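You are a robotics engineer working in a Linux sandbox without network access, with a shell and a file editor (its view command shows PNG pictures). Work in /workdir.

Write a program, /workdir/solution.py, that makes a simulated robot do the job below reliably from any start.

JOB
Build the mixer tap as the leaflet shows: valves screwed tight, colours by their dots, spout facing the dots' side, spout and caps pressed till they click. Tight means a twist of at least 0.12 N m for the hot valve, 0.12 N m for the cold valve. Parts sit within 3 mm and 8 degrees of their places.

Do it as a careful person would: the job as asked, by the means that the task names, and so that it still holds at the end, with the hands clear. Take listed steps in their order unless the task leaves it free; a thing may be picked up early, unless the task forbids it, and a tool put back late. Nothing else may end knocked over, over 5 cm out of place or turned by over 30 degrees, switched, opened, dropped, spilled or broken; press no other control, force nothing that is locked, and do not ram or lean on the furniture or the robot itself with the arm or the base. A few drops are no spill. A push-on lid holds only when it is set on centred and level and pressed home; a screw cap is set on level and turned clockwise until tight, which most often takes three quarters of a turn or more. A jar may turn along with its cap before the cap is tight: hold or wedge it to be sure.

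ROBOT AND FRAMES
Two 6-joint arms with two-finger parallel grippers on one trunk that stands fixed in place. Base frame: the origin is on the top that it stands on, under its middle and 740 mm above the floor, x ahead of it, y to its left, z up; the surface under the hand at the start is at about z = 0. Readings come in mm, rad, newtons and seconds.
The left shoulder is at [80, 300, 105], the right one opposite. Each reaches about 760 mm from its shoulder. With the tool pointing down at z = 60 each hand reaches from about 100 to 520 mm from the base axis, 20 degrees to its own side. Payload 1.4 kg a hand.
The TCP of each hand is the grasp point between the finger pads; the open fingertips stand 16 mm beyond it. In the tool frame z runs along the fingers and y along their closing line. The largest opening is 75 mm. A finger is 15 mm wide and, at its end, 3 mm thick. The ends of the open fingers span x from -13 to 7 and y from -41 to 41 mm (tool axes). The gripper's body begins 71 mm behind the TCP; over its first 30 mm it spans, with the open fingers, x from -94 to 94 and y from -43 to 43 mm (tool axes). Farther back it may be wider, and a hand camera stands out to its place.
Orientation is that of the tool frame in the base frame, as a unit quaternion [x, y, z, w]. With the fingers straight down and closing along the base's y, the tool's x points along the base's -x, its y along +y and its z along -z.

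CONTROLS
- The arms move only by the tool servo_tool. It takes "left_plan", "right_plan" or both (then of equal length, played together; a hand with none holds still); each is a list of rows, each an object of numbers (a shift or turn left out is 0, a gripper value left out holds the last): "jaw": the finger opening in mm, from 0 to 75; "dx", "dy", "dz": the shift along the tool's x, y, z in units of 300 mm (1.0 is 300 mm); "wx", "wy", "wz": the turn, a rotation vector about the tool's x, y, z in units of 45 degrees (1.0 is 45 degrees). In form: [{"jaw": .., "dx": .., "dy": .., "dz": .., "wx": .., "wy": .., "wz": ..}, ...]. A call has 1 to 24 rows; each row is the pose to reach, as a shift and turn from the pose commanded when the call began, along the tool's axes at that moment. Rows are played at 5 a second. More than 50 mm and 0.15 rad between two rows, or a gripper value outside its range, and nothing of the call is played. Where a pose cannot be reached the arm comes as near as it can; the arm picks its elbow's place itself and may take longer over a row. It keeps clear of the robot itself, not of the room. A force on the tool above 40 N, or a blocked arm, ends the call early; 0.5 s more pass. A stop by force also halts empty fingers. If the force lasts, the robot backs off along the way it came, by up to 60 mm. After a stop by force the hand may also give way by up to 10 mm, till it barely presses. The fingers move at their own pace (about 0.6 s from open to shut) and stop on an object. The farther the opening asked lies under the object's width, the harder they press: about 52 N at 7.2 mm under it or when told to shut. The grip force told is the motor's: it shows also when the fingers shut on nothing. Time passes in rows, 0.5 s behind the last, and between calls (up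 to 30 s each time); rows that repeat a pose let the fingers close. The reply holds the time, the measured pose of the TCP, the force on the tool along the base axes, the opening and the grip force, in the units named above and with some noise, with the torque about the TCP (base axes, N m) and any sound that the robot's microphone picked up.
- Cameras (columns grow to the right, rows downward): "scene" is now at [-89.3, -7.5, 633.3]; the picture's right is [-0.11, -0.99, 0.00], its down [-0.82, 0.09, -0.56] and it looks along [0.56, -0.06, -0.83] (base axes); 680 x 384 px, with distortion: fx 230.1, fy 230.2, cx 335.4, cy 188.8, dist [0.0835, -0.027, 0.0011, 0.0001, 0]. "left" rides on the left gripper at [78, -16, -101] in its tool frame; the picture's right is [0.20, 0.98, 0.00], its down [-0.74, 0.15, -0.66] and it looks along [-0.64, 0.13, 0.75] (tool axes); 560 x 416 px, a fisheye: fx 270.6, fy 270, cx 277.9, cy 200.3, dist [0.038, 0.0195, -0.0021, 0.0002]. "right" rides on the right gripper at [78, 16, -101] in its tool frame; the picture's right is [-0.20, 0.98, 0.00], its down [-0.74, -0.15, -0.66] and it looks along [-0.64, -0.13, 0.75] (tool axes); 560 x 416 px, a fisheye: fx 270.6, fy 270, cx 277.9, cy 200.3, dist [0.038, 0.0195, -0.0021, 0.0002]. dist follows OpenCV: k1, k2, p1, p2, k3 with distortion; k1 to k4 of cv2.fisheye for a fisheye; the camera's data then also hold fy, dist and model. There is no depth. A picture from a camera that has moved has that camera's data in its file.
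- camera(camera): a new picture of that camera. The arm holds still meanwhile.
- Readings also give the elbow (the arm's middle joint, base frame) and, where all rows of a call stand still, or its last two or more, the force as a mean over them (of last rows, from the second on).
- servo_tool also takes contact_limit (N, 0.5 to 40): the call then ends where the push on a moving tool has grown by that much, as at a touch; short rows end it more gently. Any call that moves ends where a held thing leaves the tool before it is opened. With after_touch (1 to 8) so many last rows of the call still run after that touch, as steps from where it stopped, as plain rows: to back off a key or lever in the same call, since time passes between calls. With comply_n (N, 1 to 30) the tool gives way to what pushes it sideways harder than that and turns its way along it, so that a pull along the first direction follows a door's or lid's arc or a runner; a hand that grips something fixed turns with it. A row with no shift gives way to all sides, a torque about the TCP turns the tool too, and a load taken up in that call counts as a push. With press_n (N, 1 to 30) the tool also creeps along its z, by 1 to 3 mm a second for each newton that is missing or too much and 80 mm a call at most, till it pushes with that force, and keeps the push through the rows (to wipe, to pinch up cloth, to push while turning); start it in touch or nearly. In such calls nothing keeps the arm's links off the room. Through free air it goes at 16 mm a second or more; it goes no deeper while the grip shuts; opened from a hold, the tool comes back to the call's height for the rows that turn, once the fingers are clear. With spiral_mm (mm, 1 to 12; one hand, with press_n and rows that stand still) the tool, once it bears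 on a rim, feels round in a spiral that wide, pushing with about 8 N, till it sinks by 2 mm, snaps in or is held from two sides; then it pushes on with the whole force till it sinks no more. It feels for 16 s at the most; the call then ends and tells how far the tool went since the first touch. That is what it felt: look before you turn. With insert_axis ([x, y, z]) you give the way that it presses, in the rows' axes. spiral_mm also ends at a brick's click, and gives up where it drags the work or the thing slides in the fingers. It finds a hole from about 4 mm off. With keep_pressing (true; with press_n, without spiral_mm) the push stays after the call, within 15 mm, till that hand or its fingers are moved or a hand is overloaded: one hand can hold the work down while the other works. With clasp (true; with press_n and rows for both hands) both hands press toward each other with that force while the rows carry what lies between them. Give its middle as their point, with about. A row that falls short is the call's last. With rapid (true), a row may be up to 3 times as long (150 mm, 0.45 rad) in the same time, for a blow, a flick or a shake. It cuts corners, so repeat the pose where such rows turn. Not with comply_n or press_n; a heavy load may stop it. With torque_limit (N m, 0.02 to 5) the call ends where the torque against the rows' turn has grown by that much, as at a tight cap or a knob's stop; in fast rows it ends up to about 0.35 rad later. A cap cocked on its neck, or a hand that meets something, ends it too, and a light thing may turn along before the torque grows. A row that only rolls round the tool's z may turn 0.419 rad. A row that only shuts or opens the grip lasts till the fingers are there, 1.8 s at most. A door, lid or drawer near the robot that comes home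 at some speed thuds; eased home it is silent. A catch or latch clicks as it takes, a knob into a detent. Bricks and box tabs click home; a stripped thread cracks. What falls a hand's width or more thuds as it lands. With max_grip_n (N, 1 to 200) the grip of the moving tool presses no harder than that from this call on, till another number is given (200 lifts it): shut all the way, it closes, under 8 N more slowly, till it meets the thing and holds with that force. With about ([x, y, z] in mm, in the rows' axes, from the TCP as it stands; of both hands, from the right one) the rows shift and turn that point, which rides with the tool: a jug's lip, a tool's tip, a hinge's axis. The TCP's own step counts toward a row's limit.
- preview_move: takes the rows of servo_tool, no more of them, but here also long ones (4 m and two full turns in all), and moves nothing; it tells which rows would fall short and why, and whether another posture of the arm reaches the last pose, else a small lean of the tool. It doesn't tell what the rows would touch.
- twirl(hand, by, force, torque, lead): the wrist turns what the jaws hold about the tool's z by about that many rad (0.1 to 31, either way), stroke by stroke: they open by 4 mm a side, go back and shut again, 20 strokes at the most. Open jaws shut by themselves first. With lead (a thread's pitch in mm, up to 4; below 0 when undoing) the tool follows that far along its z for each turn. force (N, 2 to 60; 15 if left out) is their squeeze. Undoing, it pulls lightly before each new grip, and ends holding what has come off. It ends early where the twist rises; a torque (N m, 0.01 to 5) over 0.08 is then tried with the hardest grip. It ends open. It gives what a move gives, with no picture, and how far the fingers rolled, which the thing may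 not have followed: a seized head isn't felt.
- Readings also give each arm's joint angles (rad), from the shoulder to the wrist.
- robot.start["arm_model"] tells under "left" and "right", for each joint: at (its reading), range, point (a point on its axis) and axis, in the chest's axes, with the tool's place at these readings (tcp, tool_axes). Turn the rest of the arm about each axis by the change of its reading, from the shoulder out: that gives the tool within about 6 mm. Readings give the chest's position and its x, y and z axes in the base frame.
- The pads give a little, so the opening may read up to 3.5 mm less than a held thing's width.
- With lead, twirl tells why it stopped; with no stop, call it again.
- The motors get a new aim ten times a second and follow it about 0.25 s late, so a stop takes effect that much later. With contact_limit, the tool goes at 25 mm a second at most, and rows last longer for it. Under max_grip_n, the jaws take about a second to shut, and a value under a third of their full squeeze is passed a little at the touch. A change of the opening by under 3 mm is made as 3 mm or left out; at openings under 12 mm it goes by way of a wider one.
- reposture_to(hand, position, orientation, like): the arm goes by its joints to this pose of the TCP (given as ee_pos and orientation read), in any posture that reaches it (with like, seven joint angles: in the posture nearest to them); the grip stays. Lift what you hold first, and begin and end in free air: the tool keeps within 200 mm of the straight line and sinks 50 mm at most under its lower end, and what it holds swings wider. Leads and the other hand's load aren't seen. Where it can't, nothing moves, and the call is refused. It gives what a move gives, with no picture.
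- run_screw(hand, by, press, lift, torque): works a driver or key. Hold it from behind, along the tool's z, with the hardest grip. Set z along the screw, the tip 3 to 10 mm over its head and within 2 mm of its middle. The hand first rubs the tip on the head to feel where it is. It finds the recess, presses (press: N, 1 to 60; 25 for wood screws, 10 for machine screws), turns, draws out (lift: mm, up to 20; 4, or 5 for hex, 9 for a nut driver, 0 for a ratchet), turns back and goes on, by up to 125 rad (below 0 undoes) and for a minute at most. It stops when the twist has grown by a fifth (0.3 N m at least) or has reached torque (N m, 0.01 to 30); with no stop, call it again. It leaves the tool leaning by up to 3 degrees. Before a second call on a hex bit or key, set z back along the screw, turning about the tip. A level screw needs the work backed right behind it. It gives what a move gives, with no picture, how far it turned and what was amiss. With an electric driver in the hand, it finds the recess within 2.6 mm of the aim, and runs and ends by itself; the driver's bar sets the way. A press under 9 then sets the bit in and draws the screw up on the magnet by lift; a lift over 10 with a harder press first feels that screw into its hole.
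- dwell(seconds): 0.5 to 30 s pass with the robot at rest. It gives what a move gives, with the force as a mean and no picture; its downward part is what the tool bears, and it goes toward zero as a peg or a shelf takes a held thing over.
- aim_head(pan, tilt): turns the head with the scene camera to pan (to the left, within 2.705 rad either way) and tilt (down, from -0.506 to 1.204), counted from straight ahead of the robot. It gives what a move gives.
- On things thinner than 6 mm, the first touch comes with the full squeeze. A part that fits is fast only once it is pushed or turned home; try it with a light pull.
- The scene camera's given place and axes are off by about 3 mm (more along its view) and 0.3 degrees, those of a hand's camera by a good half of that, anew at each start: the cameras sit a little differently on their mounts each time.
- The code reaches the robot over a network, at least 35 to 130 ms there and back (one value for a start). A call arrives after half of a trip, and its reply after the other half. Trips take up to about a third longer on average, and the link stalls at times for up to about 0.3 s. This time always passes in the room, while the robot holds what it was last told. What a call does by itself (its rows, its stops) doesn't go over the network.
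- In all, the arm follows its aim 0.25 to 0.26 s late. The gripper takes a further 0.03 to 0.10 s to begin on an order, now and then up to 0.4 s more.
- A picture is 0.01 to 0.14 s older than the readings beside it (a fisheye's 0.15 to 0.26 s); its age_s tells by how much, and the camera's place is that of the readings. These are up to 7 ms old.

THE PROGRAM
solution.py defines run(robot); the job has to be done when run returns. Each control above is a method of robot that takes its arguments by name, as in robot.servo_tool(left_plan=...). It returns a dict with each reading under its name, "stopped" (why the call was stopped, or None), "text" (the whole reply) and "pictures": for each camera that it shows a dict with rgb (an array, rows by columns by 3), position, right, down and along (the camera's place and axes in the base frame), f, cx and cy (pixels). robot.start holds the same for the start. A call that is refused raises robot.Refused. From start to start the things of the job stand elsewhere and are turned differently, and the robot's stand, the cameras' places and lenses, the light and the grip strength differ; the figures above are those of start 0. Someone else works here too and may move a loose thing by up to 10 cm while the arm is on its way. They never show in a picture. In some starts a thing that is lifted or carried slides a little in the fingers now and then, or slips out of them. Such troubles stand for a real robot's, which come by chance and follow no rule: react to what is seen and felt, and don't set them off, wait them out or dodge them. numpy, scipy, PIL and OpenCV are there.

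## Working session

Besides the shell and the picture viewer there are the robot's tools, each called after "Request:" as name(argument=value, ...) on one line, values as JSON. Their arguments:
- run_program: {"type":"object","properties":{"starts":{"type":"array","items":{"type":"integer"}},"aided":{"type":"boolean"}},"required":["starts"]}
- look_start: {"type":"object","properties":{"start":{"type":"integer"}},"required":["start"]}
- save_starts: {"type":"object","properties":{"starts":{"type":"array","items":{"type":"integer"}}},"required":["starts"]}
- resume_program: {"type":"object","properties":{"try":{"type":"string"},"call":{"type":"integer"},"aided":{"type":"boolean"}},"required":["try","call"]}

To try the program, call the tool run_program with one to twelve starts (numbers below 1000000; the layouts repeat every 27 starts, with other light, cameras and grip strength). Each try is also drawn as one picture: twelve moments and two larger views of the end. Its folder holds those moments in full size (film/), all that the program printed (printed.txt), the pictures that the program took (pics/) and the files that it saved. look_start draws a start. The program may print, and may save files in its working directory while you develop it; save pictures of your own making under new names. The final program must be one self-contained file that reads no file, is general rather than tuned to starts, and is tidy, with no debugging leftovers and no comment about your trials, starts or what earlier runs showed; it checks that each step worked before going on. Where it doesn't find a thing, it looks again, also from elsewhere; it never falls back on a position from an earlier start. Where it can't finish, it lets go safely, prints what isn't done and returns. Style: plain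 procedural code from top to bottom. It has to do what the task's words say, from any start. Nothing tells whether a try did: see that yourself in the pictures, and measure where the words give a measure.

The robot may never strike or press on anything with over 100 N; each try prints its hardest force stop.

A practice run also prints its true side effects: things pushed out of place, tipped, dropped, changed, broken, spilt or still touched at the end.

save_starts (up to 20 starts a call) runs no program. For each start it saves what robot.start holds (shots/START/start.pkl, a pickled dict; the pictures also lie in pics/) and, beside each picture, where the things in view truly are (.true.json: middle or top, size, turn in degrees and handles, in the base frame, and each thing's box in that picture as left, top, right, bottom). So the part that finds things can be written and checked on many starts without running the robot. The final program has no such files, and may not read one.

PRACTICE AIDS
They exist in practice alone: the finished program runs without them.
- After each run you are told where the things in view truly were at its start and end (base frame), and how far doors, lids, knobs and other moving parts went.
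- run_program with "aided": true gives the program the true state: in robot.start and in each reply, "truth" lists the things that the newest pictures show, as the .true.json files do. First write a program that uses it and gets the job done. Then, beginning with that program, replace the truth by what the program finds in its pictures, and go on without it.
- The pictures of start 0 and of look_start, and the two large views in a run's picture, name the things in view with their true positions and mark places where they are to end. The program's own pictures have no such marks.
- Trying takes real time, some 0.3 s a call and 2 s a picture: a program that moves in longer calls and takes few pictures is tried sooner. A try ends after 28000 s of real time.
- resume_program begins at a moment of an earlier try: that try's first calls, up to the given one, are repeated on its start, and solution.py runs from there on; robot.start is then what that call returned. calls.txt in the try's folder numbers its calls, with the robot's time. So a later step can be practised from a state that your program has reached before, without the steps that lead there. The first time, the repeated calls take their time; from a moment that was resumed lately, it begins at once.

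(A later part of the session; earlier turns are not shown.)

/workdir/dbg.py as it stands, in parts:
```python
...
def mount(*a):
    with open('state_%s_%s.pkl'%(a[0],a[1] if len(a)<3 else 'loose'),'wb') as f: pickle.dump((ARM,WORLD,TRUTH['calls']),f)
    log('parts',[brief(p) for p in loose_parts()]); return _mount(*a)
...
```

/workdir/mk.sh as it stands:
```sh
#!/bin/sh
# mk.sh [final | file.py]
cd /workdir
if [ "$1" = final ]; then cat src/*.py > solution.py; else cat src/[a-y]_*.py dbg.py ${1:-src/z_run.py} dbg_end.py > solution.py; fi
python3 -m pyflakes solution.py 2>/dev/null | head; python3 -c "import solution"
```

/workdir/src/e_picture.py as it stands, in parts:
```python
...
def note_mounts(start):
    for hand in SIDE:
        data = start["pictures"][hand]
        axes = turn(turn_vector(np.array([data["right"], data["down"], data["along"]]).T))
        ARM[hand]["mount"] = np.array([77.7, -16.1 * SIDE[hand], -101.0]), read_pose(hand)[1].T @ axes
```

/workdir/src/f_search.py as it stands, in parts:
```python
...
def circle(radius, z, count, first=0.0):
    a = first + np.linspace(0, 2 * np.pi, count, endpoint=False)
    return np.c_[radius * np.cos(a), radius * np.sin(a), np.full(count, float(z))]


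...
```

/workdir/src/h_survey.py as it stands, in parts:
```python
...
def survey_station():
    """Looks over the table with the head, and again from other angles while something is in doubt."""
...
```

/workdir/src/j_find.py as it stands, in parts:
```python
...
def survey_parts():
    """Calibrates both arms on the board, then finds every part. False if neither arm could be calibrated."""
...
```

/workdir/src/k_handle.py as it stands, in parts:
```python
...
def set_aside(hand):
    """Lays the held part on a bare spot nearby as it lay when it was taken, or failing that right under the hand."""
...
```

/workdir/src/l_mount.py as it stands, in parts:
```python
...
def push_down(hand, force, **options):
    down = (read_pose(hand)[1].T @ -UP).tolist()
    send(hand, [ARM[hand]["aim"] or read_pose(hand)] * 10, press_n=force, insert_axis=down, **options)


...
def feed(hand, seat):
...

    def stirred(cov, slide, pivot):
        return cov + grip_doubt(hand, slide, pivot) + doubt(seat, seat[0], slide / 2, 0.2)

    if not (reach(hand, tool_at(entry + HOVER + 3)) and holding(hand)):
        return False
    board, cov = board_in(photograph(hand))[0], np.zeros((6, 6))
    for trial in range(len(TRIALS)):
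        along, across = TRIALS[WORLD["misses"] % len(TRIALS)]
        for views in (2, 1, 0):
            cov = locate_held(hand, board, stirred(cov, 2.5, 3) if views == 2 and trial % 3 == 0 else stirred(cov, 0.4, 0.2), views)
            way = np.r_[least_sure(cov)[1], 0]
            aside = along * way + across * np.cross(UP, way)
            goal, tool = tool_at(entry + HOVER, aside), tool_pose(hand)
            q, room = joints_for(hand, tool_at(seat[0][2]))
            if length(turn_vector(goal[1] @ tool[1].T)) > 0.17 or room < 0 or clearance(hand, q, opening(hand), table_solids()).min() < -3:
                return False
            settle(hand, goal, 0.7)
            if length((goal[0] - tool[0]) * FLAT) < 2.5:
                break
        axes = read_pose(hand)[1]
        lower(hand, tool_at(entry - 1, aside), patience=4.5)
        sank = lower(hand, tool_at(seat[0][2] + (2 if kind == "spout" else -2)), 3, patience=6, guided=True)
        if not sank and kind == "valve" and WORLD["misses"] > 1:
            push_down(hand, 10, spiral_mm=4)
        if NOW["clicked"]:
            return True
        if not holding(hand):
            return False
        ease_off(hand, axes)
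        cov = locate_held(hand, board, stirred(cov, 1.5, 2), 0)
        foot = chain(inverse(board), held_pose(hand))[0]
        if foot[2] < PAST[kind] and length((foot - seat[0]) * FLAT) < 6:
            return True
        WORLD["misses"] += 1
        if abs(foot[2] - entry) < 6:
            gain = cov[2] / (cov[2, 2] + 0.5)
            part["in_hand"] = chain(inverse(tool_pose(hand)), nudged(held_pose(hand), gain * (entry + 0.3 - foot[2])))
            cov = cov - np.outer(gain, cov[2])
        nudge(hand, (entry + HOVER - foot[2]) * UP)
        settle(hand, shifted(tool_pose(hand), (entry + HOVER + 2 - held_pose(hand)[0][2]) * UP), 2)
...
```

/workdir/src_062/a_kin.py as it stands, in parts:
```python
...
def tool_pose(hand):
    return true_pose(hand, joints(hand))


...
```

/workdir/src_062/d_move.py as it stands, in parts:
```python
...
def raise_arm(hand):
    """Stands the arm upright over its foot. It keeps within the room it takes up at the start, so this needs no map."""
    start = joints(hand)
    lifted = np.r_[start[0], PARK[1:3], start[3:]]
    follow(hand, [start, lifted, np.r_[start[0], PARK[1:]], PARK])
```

View /workdir/v1.png

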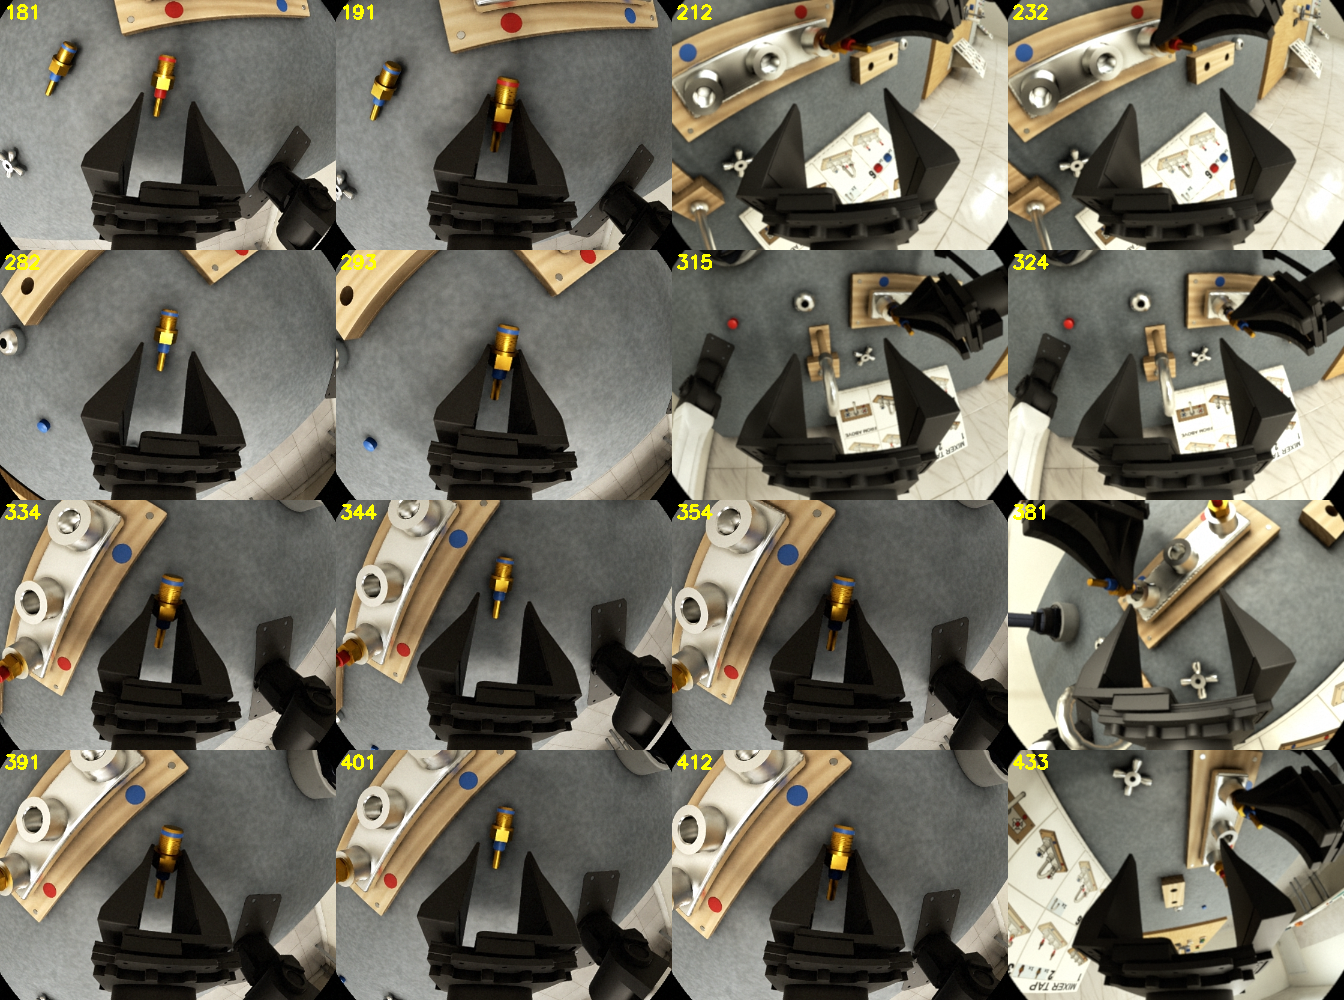

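Request:
resume_program(try="runs/063_start103", call=239)

```text
start 103: the program ran to its end; ended at 639 s after 0 calls; force stops 0; side effects: none; picture: runs/067_start103/film.png
truly, at the start (base frame, mm): valve cover middle [639.0, 321.0, 13.0], turned 62.0 degrees; cross handle middle [468.0, 494.0, 9.0], turned -2.0 degrees; valve cover middle [160.0, -34.0, 13.0], turned 105.0 degrees; cross handle middle [354.0, -54.0, 9.0], turned -161.0 degrees; hot valve middle [315.0, 275.0, 11.0], turned 111.0 degrees; index cap middle [69.0, -149.0, 6.0], turned 7.0 degrees; cold valve middle [431.0, 318.0, 11.0], turned 84.0 degrees; index cap middle [611.0, 450.0, 6.0], turned -106.0 degrees; spout middle [260.0, -104.0, 88.0], turned -135.0 degrees; tap leaflet middle [593.0, -114.0, 133.0], turned -131.0 degrees
truly, at the end (base frame, mm): valve cover middle [639.0, 321.0, 13.0], turned 62.0 degrees; valve cover middle [160.0, -34.0, 13.0], turned 105.0 degrees; cross handle middle [354.0, -54.0, 9.0], turned -161.0 degrees; hot valve middle [378.0, 166.0, 82.0], turned 104.0 degrees; index cap middle [69.0, -149.0, 6.0], turned 7.0 degrees; cold valve middle [431.0, 318.0, 11.0], turned 84.0 degrees; index cap middle [611.0, 450.0, 6.0], turned -106.0 degrees; spout middle [260.0, -104.0, 88.0], turned -135.0 degrees; tap leaflet middle [593.0, -114.0, 133.0], turned -131.0 degrees
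None []
```

Request:
resume_program(try="runs/063_start103", call=324)

```text
start 103: the program ran to its end; ended at 810 s after 0 calls; force stops 0; side effects: mixer cold valve is still touched; picture: runs/068_start103/film.png
truly, at the start (base frame, mm): valve cover middle [639.0, 321.0, 13.0], turned 62.0 degrees; cross handle middle [468.0, 494.0, 9.0], turned -2.0 degrees; valve cover middle [160.0, -34.0, 13.0], turned 105.0 degrees; cross handle middle [354.0, -54.0, 9.0], turned -161.0 degrees; hot valve middle [315.0, 275.0, 11.0], turned 111.0 degrees; index cap middle [69.0, -149.0, 6.0], turned 7.0 degrees; cold valve middle [431.0, 318.0, 11.0], turned 84.0 degrees; index cap middle [611.0, 450.0, 6.0], turned -106.0 degrees; spout middle [260.0, -104.0, 88.0], turned -135.0 degrees; tap leaflet middle [593.0, -114.0, 133.0], turned -131.0 degrees
truly, at the end (base frame, mm): valve cover middle [639.0, 321.0, 13.0], turned 62.0 degrees; cross handle middle [468.0, 494.0, 9.0], turned -2.0 degrees; valve cover middle [160.0, -34.0, 13.0], turned 105.0 degrees; cross handle middle [354.0, -54.0, 9.0], turned -161.0 degrees; hot valve middle [378.0, 166.0, 77.0], turned 104.0 degrees; index cap middle [69.0, -149.0, 6.0], turned 7.0 degrees; cold valve middle [272.0, 59.0, 105.0], turned 90.0 degrees; index cap middle [611.0, 450.0, 6.0], turned -106.0 degrees; spout middle [260.0, -104.0, 88.0], turned -135.0 degrees; tap leaflet middle [593.0, -114.0, 133.0], turned -131.0 degrees
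None []
```

Request:
resume_program(try="runs/063_start103", call=401)

```text
start 103: the program ran to its end; ended at 954 s after 0 calls; force stops 0; side effects: none; picture: runs/069_start103/film.png
truly, at the start (base frame, mm): valve cover middle [639.0, 321.0, 13.0], turned 62.0 degrees; cross handle middle [468.0, 494.0, 9.0], turned -2.0 degrees; valve cover middle [160.0, -34.0, 13.0], turned 105.0 degrees; cross handle middle [354.0, -54.0, 9.0], turned -161.0 degrees; hot valve middle [315.0, 275.0, 11.0], turned 111.0 degrees; index cap middle [69.0, -149.0, 6.0], turned 7.0 degrees; cold valve middle [431.0, 318.0, 11.0], turned 84.0 degrees; index cap middle [611.0, 450.0, 6.0], turned -106.0 degrees; spout middle [260.0, -104.0, 88.0], turned -135.0 degrees; tap leaflet middle [593.0, -114.0, 133.0], turned -131.0 degrees
truly, at the end (base frame, mm): valve cover middle [639.0, 321.0, 13.0], turned 62.0 degrees; cross handle middle [468.0, 494.0, 9.0], turned -2.0 degrees; valve cover middle [160.0, -34.0, 13.0], turned 105.0 degrees; cross handle middle [354.0, -54.0, 9.0], turned -161.0 degrees; hot valve middle [378.0, 166.0, 77.0], turned 104.0 degrees; index cap middle [69.0, -149.0, 6.0], turned 7.0 degrees; cold valve middle [211.0, 154.0, 11.0], turned 79.0 degrees; index cap middle [611.0, 450.0, 6.0], turned -106.0 degrees; spout middle [260.0, -104.0, 88.0], turned -135.0 degrees
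None []
```

```bash
cd /workdir; cat > solution.py <<'EOF'
def run(robot):
    print(robot.start["stopped"], robot.start["text"][:1500])
EOF
```

```text
(no output)
```

Request:
resume_program(try="runs/063_start103", call=429)

```text
start 103: the program ran to its end; ended at 1002 s after 0 calls; force stops 1, the hardest at 93 N; side effects: mixer cold valve is still touched; picture: runs/070_start103/film.png
truly, at the start (base frame, mm): valve cover middle [639.0, 321.0, 13.0], turned 62.0 degrees; cross handle middle [468.0, 494.0, 9.0], turned -2.0 degrees; valve cover middle [160.0, -34.0, 13.0], turned 105.0 degrees; cross handle middle [354.0, -54.0, 9.0], turned -161.0 degrees; hot valve middle [315.0, 275.0, 11.0], turned 111.0 degrees; index cap middle [69.0, -149.0, 6.0], turned 7.0 degrees; cold valve middle [431.0, 318.0, 11.0], turned 84.0 degrees; index cap middle [611.0, 450.0, 6.0], turned -106.0 degrees; spout middle [260.0, -104.0, 88.0], turned -135.0 degrees; tap leaflet middle [593.0, -114.0, 133.0], turned -131.0 degrees
truly, at the end (base frame, mm): valve cover middle [639.0, 321.0, 13.0], turned 62.0 degrees; cross handle middle [468.0, 494.0, 9.0], turned -2.0 degrees; valve cover middle [160.0, -34.0, 13.0], turned 105.0 degrees; cross handle middle [354.0, -54.0, 9.0], turned -161.0 degrees; hot valve middle [378.0, 166.0, 77.0], turned 104.0 degrees; index cap middle [69.0, -149.0, 6.0], turned 7.0 degrees; cold valve middle [272.0, 60.0, 82.0], turned 172.0 degrees; index cap middle [611.0, 450.0, 6.0], turned -106.0 degrees; spout middle [260.0, -104.0, 88.0], turned -135.0 degrees; tap leaflet middle [593.0, -114.0, 133.0], turned -131.0 degrees
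stopped in row 10 (left hand): the force on the tool passed its limit at 93 N (the readings are from after the stop); the commanded pose is now the measured one t: 1002.0
left_ee_pos: [246.5, 53.0, 84.3]
left_orientation: [0.062, 0.78, -0.129, 0.609]
left_ft_force: [7.7, -4.2, 1.0]
left_mean force: [-0.88, -0.75, 6.29]
left_moment: [0.31, 0.18, -0.18]
left_grip_width: 23.9
left_finger_force: 58.2
left_joint angles: [1.361, -0.3, 0.0, 2.803, -0.482, 2.601, 0.522]
left_elbow: [48.0, 357.0, 357.0]
right_ee_pos: [336.5, -18.5, 165.6]
right_orientation: [-0.432, 0.884, 0.152, 0.092]
right_ft_force: [0.5, 0.0, -0.3]
right_mean force: [0.89, 0.32, 0.44]
right_moment: [0.0, 0.0, 0.0]
right_grip_width: 74.9
right_finger_force: 0.1
right_joint angles: [0.71, 0.426, 0.0, 1.143, 1.311, 1.326, -0.168]
right_elbow: [158.1, -215.9, 345.1]
left joints allow a turn about the tool's z of: [2.618, -1.571]
the left tool went since the first touch: [0.4, -0.5, -14.7]
chest position: [0.1, -0.2, 105.0]
chest axes: [[1.0, -0.0001, 0.0], [0.0001, 1.0, 0.0], [0.0, 0.0, 1.0]]
head pan, tilt: [0.651, 1.0]
stops so far: 1, the hardest at 93 N
stopped in row 10 (left hand): the force on the tool passed its limit at 93 N (the readings are from after the stop); the commanded pose is now the measured one
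```

```bash
cd /workdir; for f in runs/0[4-6]*/log.txt; do grep -H -B1 "PRESS spiral" $f | grep -v "^--" | sed 's/runs.//; s/.log.txt//; s/  */ /g; s/lower .*-> False at//; s/stopped in row//; s/the commanded.*//; s/stops so far.*//' | paste - - | awk '{print}' | sed 's/\t[^ ]*start[0-9]*:/ /' | cut -c1-250; done | tail -22; grep -c "PRESS spiral" runs/0[4-6]*/log.txt | awk -F: '{s+=$2; n++} END {print s, n}'
```

```text
041_start16- 244 STOP  10 (right hand): it sank and bears again, or is held from two sides;   244 PRESS spiral at [513.3 -7.2 74. ] F [-0.7 -1.1 3.3] w 23.9 ['the right tool went since the first touch: [0.2, -0.3, -13.1]', ' 10 (right hand): it sank 
041_start4- 351 STOP  10 (left hand): the force on the tool passed its limit at 48 N (the readings are from after the stop);   351 PRESS spiral at [278.4 6.2 80.2] F [-1.6 4.7 2.1] w 24.0 ['the left tool went since the first touch: [-1.0, 0.5, -6.6]'
041_start5- 169 STOP  10 (left hand): the force on the tool passed its limit at 40 N (the readings are from after the stop);   169 PRESS spiral at [415.5 209.5 83.1] F [ 0.1 0. -0.6] w 23.2 ['the left tool went since the first touch: [-0.5, -0.6, -13
043_start1- 300  [208.6 69.5 77.7] F [-4.8 10. 15.1] w 24.0  301 PRESS spiral at [207.8 81.2 84. ] F [ 2.4 -5.2 -1.6] w 23.8 ['the left tool went since the first touch: [-1.4, 10.7, 4.7]', '
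043_start1- 326 STOP  10 (left hand): it sank and bears again, or is held from two sides;   326 PRESS spiral at [209.4 73. 73.7] F [-0.2 -0.9 -1.1] w 23.8 ['the left tool went since the first touch: [0.9, 4.4, -15.1]', '
043_start6- 405  [303.3 88.4 89.7] F [-8.3 -1.3 7.7] w 20.5  406 PRESS spiral at [298.6 84.5 86.1] F [11.6 7.7 8.8] w 20.5 ['the left tool went since the first touch: [-1.4, -0.2, -1.5]', '
043_start8- 285 STOP  10 (right hand): it sank and bears again, or is held from two sides;   285 PRESS spiral at [ 432. -295.3 83.1] F [0.4 0. 0.9] w 23.8 ['the right tool went since the first touch: [1.7, -0.8, -15.1]', '
044_start12- 239 STOP  10 (left hand): it sank and bears again, or is held from two sides;   239 PRESS spiral at [ 322.4 -181.3 72.9] F [-1.2 3.6 0.6] w 23.5 ['the left tool went since the first touch: [0.5, 0.0, -13.7]', ' 10 (left hand): it sank an
050_start17- 266  [278. 55.9 82.1] F [ 1. -1.3 5.6] w 22.6  267 PRESS spiral at [275.3 57.1 76.9] F [ 5.8 -16. 10.7] w 22.2 ['the right tool went since the first touch: [-0.9, 0.0, -2.5]']
050_start20- 194 STOP  10 (left hand): it sank and bears again, or is held from two sides;   194 PRESS spiral at [409.8 212.6 74.3] F [0.1 0.6 0.4] w 23.7 ['the left tool went since the first touch: [-0.6, 0.9, -13.8]', ' 10 (left hand): it sank and 
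051_start43- 308 STOP  10 (right hand): it sank and bears again, or is held from two sides;   308 PRESS spiral at [510.6 -10.6 73.7] F [-3.3 -1.5 -0.2] w 23.8 ['the right tool went since the first touch: [-0.3, -0.8, -15.3]', '
054_start72- 328  [278.5 68.1 72.6] F [0.4 4.5 4.6] w 23.9  329 PRESS spiral at [279.3 69.4 71.4] F [ 2.4 -1.2 14.3] w 23.9 ['the left tool went since the first touch: [0.2, -0.3, 0.5]']
054_start75- 184 STOP  10 (right hand): it sank and bears again, or is held from two sides;   184 PRESS spiral at [327. 125.6 77.9] F [-1.5 -3.8 3.4] w 24.1 ['the right tool went since the first touch: [-4.5, -3.1, -10.0]', ' 10 (right hand): it sank
062_start101- 214  [414.3 207.3 81.2] F [-0.8 6.3 6.3] w 23.7  215 PRESS spiral at [412.9 208.4 77.2] F [ 1. 3.4 10.2] w 23.7 ['the left tool went since the first touch: [-0.6, 0.8, -1.4]']
062_start92- 281 STOP  9 (left hand): it sank and bears again, or is held from two sides;   281 PRESS spiral at [265.9 128.5 76.3] F [-0.5 -0.2 -1.5] w 23.6 ['the left tool went since the first touch: [-1.2, 0.1, -9.2]', ' 9 (left hand): it sank and 
062_start93- 303 STOP  10 (right hand): it sank and bears again, or is held from two sides;   303 PRESS spiral at [ 432.1 -304.3 73. ] F [-2.3 1.4 -0.5] w 23.8 ['the right tool went since the first touch: [-0.2, -0.5, -13.5]', ' 10 (right hand): it s
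062_start94- 295 STOP  10 (left hand): it sank and bears again, or is held from two sides;   295 PRESS spiral at [279.8 71.6 73.8] F [-2.5 -1.8 0.9] w 23.6 ['the left tool went since the first touch: [0.3, 0.1, -1.0]', ' 10 (left hand): it sank and b
062_start96- 244  [380.4 173.5 98.8] F [-3.5 0.2 4.8] w 23.3  245 PRESS spiral at [376.7 175. 95.1] F [-0.4 -3.9 8.8] w 20.4 ['the left tool went since the first touch: [-4.0, -1.0, -1.2]']
062_start96- 276 STOP  10 (left hand): it sank and bears again, or is held from two sides;   276 PRESS spiral at [381. 183. 81.5] F [0.3 0.3 1.9] w 20.4 ['the left tool went since the first touch: [-1.2, 1.0, -13.7]', ' 10 (left hand): it sank and be
064_start103- 286 at stop [('at [378.2 175. 72.9] F [-2.3 1.6 2.3] w 23.9', [0.14, -0.01, 0.06])]  286 PRESS spiral at [378.2 175. 72.9] F [-2.3 1.6 2.3] w 23.9 ['the left tool went since the first touch: [-1.0, 1.7, -14.4]', ' 10 (left hand): it san
20 134
```

```bash
cd /workdir; cat > r.py <<'EOF'
def run(robot):
    NOW.update(robot.start, robot=robot)
    note_mounts(robot.start)
    for hand in SIDE:
        raise_arm(hand)
    survey_station(); survey_parts()
    mount('valve','hot'); mount('valve','cold')
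    for hand in SIDE: set_aside(hand)
    print(TEST['log'])
TEST=dict(n=0,log=[])
def test_spiral(hand):
    P=(5,10,4)[TEST['n']%3] if 0 else (5,4,6)[TEST['n']%3]; TEST['n']+=1; z=tool_pose(hand)[0][2]; t=NOW['t']
    push_down(hand,P,spiral_mm=4); s=NOW['stopped'] or ''
    TEST['log'].append('%d:%.0f%s'%(P,z-tool_pose(hand)[0][2],'!'+s.split('limit at')[1][:3] if 'limit at' in s else 's' if 'sank' in s else ''))
EOF
./mk.sh r.py; python3 - <<'EOF'
s=open('solution.py').read()
def sub(a,b):
    global s; assert a in s,a; s=s.replace(a,b)
sub('''        along, across = TRIALS[WORLD["misses"] % len(TRIALS)]''','''        along, across = 2.6*circle(1,0,1,RANDOM.uniform(0,7))[0,:2]*(WORLD["misses"]<7)''')
sub(''' and WORLD["misses"] > 1:
            push_down(hand, 10, spiral_mm=4)''',''':
            test_spiral(hand)''')
sub('''        if foot[2] < PAST[kind] and''','''        if WORLD["misses"]>=7 and foot[2] < PAST[kind] and''')
open('solution.py','w').write(s)
EOF
python3 -c "import solution"
```

```text
(no output)
```

Request:
run_program(starts=[103,112,93,92], aided=true)

```text
start 103: the program ran to its end; ended at 3606 s after 1287 calls; force stops 2, the hardest at 49 N; side effects: none; picture: runs/071_start103/film.png
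truly, at the start (base frame, mm): valve cover middle [639.0, 321.0, 13.0], turned 62.0 degrees; cross handle middle [468.0, 494.0, 9.0], turned -2.0 degrees; valve cover middle [160.0, -34.0, 13.0], turned 105.0 degrees; cross handle middle [354.0, -54.0, 9.0], turned -161.0 degrees; hot valve middle [315.0, 275.0, 11.0], turned 111.0 degrees; index cap middle [69.0, -149.0, 6.0], turned 7.0 degrees; cold valve middle [431.0, 318.0, 11.0], turned 84.0 degrees; index cap middle [611.0, 450.0, 6.0], turned -106.0 degrees; spout middle [260.0, -104.0, 88.0], turned -135.0 degrees; tap leaflet middle [593.0, -114.0, 133.0], turned -131.0 degrees
truly, at the end (base frame, mm): valve cover middle [160.0, -34.0, 13.0], turned 105.0 degrees; cross handle middle [354.0, -54.0, 9.0], turned -161.0 degrees; hot valve middle [378.0, 166.0, 82.0], turned 103.0 degrees; index cap middle [69.0, -149.0, 6.0], turned 7.0 degrees; cold valve middle [272.0, 60.0, 77.0], turned -175.0 degrees; spout middle [260.0, -104.0, 88.0], turned -135.0 degrees; tap leaflet middle [593.0, -114.0, 133.0], turned -131.0 degrees
['5:15s', '4:1', '6:13s', '5:11s', '4:13! 49', '6:2', '5:2', '4:8s']

start 112: the program ran to its end; ended at 1301 s after 610 calls; force stops 0; side effects: none; picture: runs/071_start112/film.png
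truly, at the start (base frame, mm): valve cover middle [361.0, 182.0, 13.0], turned 154.0 degrees; cross handle middle [356.0, -150.0, 9.0], turned -159.0 degrees; valve cover middle [275.0, 101.0, 13.0], turned -24.0 degrees; cross handle middle [246.0, -141.0, 9.0], turned 80.0 degrees; hot valve middle [456.0, -136.0, 11.0], turned 100.0 degrees; index cap middle [57.0, 65.0, 6.0], turned 126.0 degrees; cold valve middle [613.0, -135.0, 11.0], turned 7.0 degrees; index cap middle [530.0, 2.0, 6.0], turned 30.0 degrees; spout middle [160.0, -107.0, 88.0], turned 180.0 degrees; tap leaflet middle [420.0, -340.0, 133.0], turned -174.0 degrees
truly, at the end (base frame, mm): valve cover middle [361.0, 182.0, 13.0], turned 154.0 degrees; cross handle middle [356.0, -150.0, 9.0], turned -159.0 degrees; valve cover middle [275.0, 101.0, 13.0], turned -24.0 degrees; cross handle middle [246.0, -141.0, 9.0], turned 80.0 degrees; hot valve middle [435.0, 0.0, 77.0], turned 107.0 degrees; index cap middle [57.0, 65.0, 6.0], turned 126.0 degrees; cold valve middle [285.0, 0.0, 77.0], turned 79.0 degrees; index cap middle [530.0, 2.0, 6.0], turned 30.0 degrees; spout middle [160.0, -107.0, 88.0], turned 180.0 degrees; tap leaflet middle [420.0, -340.0, 133.0], turned -174.0 degrees
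['5:13s', '4:13s', '6:15s', '5:13s', '4:16s', '6:14s', '5:16s', '4:17', '6:13s']

start 93: the program ran to its end; ended at 1425 s after 694 calls; force stops 1, the hardest at 46 N; side effects: none; picture: runs/071_start93/film.png
truly, at the start (base frame, mm): valve cover middle [289.0, -366.0, 13.0], turned 125.0 degrees; cross handle middle [249.0, -294.0, 9.0], turned 70.0 degrees; valve cover middle [675.0, -396.0, 13.0], turned -9.0 degrees; cross handle middle [585.0, -509.0, 9.0], turned -111.0 degrees; hot valve middle [323.0, -76.0, 11.0], turned -158.0 degrees; index cap middle [551.0, -689.0, 6.0], turned 60.0 degrees; cold valve middle [402.0, -39.0, 11.0], turned -78.0 degrees; index cap middle [232.0, 134.0, 6.0], turned -170.0 degrees; spout middle [599.0, -306.0, 88.0], turned -45.0 degrees; tap leaflet middle [548.0, 49.0, 133.0], turned -39.0 degrees
truly, at the end (base frame, mm): valve cover middle [289.0, -366.0, 13.0], turned 125.0 degrees; cross handle middle [249.0, -294.0, 9.0], turned 70.0 degrees; valve cover middle [675.0, -396.0, 13.0], turned -9.0 degrees; cross handle middle [585.0, -509.0, 9.0], turned -111.0 degrees; hot valve middle [329.0, -187.0, 77.0], turned 16.0 degrees; cold valve middle [435.0, -293.0, 77.0], turned -130.0 degrees; index cap middle [232.0, 134.0, 6.0], turned -170.0 degrees; spout middle [599.0, -306.0, 88.0], turned -45.0 degrees; tap leaflet middle [548.0, 49.0, 133.0], turned -39.0 degrees
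['5:15s', '4:15s', '6:8s', '5:2', '4:15s', '6:13s']

start 92: the program ran to its end; ended at 4323 s after 1576 calls; force stops 1, the hardest at 42 N; side effects: none; picture: runs/071_start92/film.png
truly, at the start (base frame, mm): cross handle middle [430.0, 116.0, 9.0], turned -147.0 degrees; valve cover middle [72.0, 74.0, 13.0], turned 128.0 degrees; cross handle middle [241.0, 278.0, 9.0], turned -71.0 degrees; hot valve middle [474.0, 202.0, 11.0], turned -123.0 degrees; index cap middle [135.0, 19.0, 6.0], turned 19.0 degrees; cold valve middle [442.0, 314.0, 11.0], turned 67.0 degrees; index cap middle [473.0, 489.0, 6.0], turned 103.0 degrees; spout middle [260.0, -33.0, 88.0], turned -135.0 degrees; tap leaflet middle [596.0, 46.0, 133.0], turned -139.0 degrees
truly, at the end (base frame, mm): valve cover middle [608.0, 469.0, 13.0], turned -135.0 degrees; cross handle middle [430.0, 116.0, 9.0], turned -147.0 degrees; valve cover middle [72.0, 74.0, 13.0], turned 128.0 degrees; cross handle middle [241.0, 278.0, 9.0], turned -71.0 degrees; hot valve middle [378.0, 237.0, 77.0], turned 120.0 degrees; index cap middle [135.0, 19.0, 6.0], turned 19.0 degrees; cold valve middle [272.0, 131.0, 82.0], turned 164.0 degrees; index cap middle [473.0, 489.0, 6.0], turned 103.0 degrees; spout middle [260.0, -33.0, 88.0], turned -135.0 degrees
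['5:12s', '4:15s', '6:2', '5:13s', '4:13s', '6:14s', '5:7', '4:4']
```

```bash
cd /workdir; python3 summ.py 071 | cut -c1-900; grep -h -A1 -B2 "STOP.*force on" runs/071*/log.txt | cut -c1-170
```

```text
071_start92 o3 calls 1576 cpu 498 | 69:va-ho L w w w miss@112 miss@133 miss@150 pspiral miss@170 feed!174 o2 L w miss@239 pspiral miss@258 miss@276 z0.19 | 344:va-co L w miss@382 pspiral miss@407 feed!412 o L w miss@467 pspiral miss@486 pspiral miss@505 feed!509 o R pspiral miss@563 w c? c? pspiral STOP@591(STOP refused row 1 ste) STOP@592(STOP refused row 1 ste) STOP@593(STOP refused row 1 ste) h? c? miss@596 c? w c? w c? c? w c? h? c? STOP@627(the force on the tool ) pspiral c? miss@632 c? feed!638 STOP@645(the held thing left th) put_down!645 o59 x o9 x o6 x o69 back_out!1170 o6 x o6 x o77 x o7 x o9 FAILED
071_start93 o28 calls 694 cpu 169 | 134:va-ho L~ h? h? o R miss@198 miss@215 pspiral miss@233 miss@249 pspiral miss@267 pspiral miss@284 feed!287 o R STOP@314(the force on the tool ) held@314 pick_up!317 o L w pspiral miss@357 z-0.0 | 428:va-co R w pspiral miss@471 miss@489 feed!493 o R w miss@544 miss@561 miss@579 pspiral miss@605 miss@624 z-0.4
071_start103 o18 calls 1287 cpu 372 | 121:va-ho L w miss@157 miss@180 miss@200 miss@223 miss@242 pspiral miss@262 STOP@264(the force on the tool ) pspiral feed!281 o198 FAILED | 1050:va-co L w pspiral miss@1095 pspiral miss@1116 miss@1137 miss@1159 STOP@1171(the force on the tool ) pspiral miss@1175 pspiral miss@1199 pspiral miss@1220 pspiral z0.20
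071_start112 o19 calls 610 cpu 129 | 128:va-ho R~ o L pspiral miss@186 pspiral miss@202 pspiral miss@221 miss@238 pspiral miss@257 miss@279 pspiral miss@296 z0.11 | 377:va-co R~ h? h? o L pspiral miss@440 miss@459 miss@479 pspiral miss@496 pspiral miss@517 pspiral miss@535 miss@551 z-0.1
 262     observe oth -> sd 0.4 b0.2 foot [-75.1   0.4  45.6] t1.6 y59.9 [-72.5  -2.6  82. ] y-123 t0
 262     nudge_up
 264     STOP stopped in row 4 (left hand): the force on the tool passed its limit at 40 N (the readings are from after the stop); the commanded pose is now the measured 
 264       at stop [('at [381.1 188.1  92.3] F [-1.7  0.2  4.2] w 0.0', [0.0, 0.1, 0.08])]
--
1167     lower left [261.6  59.7  89.8] t104 -> True at [262.4  60.3  90. ] F [-1.6  0.7  1. ] w 23.9
1170     lower left [263.5  61.3  74.8] t104 3 -> False at [264.2  59.9  88.4] F [-5.9  5.2  7.1] w 23.9
1171     STOP stopped in row 10 (left hand): the force on the tool passed its limit at 49 N (the readings are from after the stop); the commanded pose is now the measured
1171       at stop [('at [260.3  61.8  75. ] F [-5.7  9.1  8.6] w 23.4', [0.47, 1.97, -0.21])]
--
 620     observe oth -> None b0.3 foot [74.9  5.1 63.5] t2.1 y-90.4 [75.4 -3.4 82. ] y54 t0
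 625     lower right [274.9 125.7 106.1] t122 -> False at [275.6 125.7 109.1] F [ 15.4 -30.2  -5.4] w 6.8
 627      STOP stopped in row 2 (right hand): the force on the tool passed its limit at 42 N (the readings are from after the stop); the commanded pose is now the measure
 627        at stop [('at [278.7 121.  106.1] F [11.7 -5.3  4.3] w 6.8', [-0.22, 0.02, 0.07])]
--
 304   pick_up hot valve [ 267.2 -152.1   15.7] t98 plan right w24 j33 s-3.1 tool [ 231.5 -153.4   16.5] lean 45
 307    refit pic hot valve [ 267.2 -152.1   15.7] t98 -> True 
 314     STOP stopped in row 2 (right hand): the force on the tool passed its limit at 46 N (the readings are from after the stop); the commanded pose is now the measured
 314       at stop [('at [ 226.  -153.5   19.4] F [-8.   0.  17.8] w 32.3', [0.35, 0.07, 0.12])]
```

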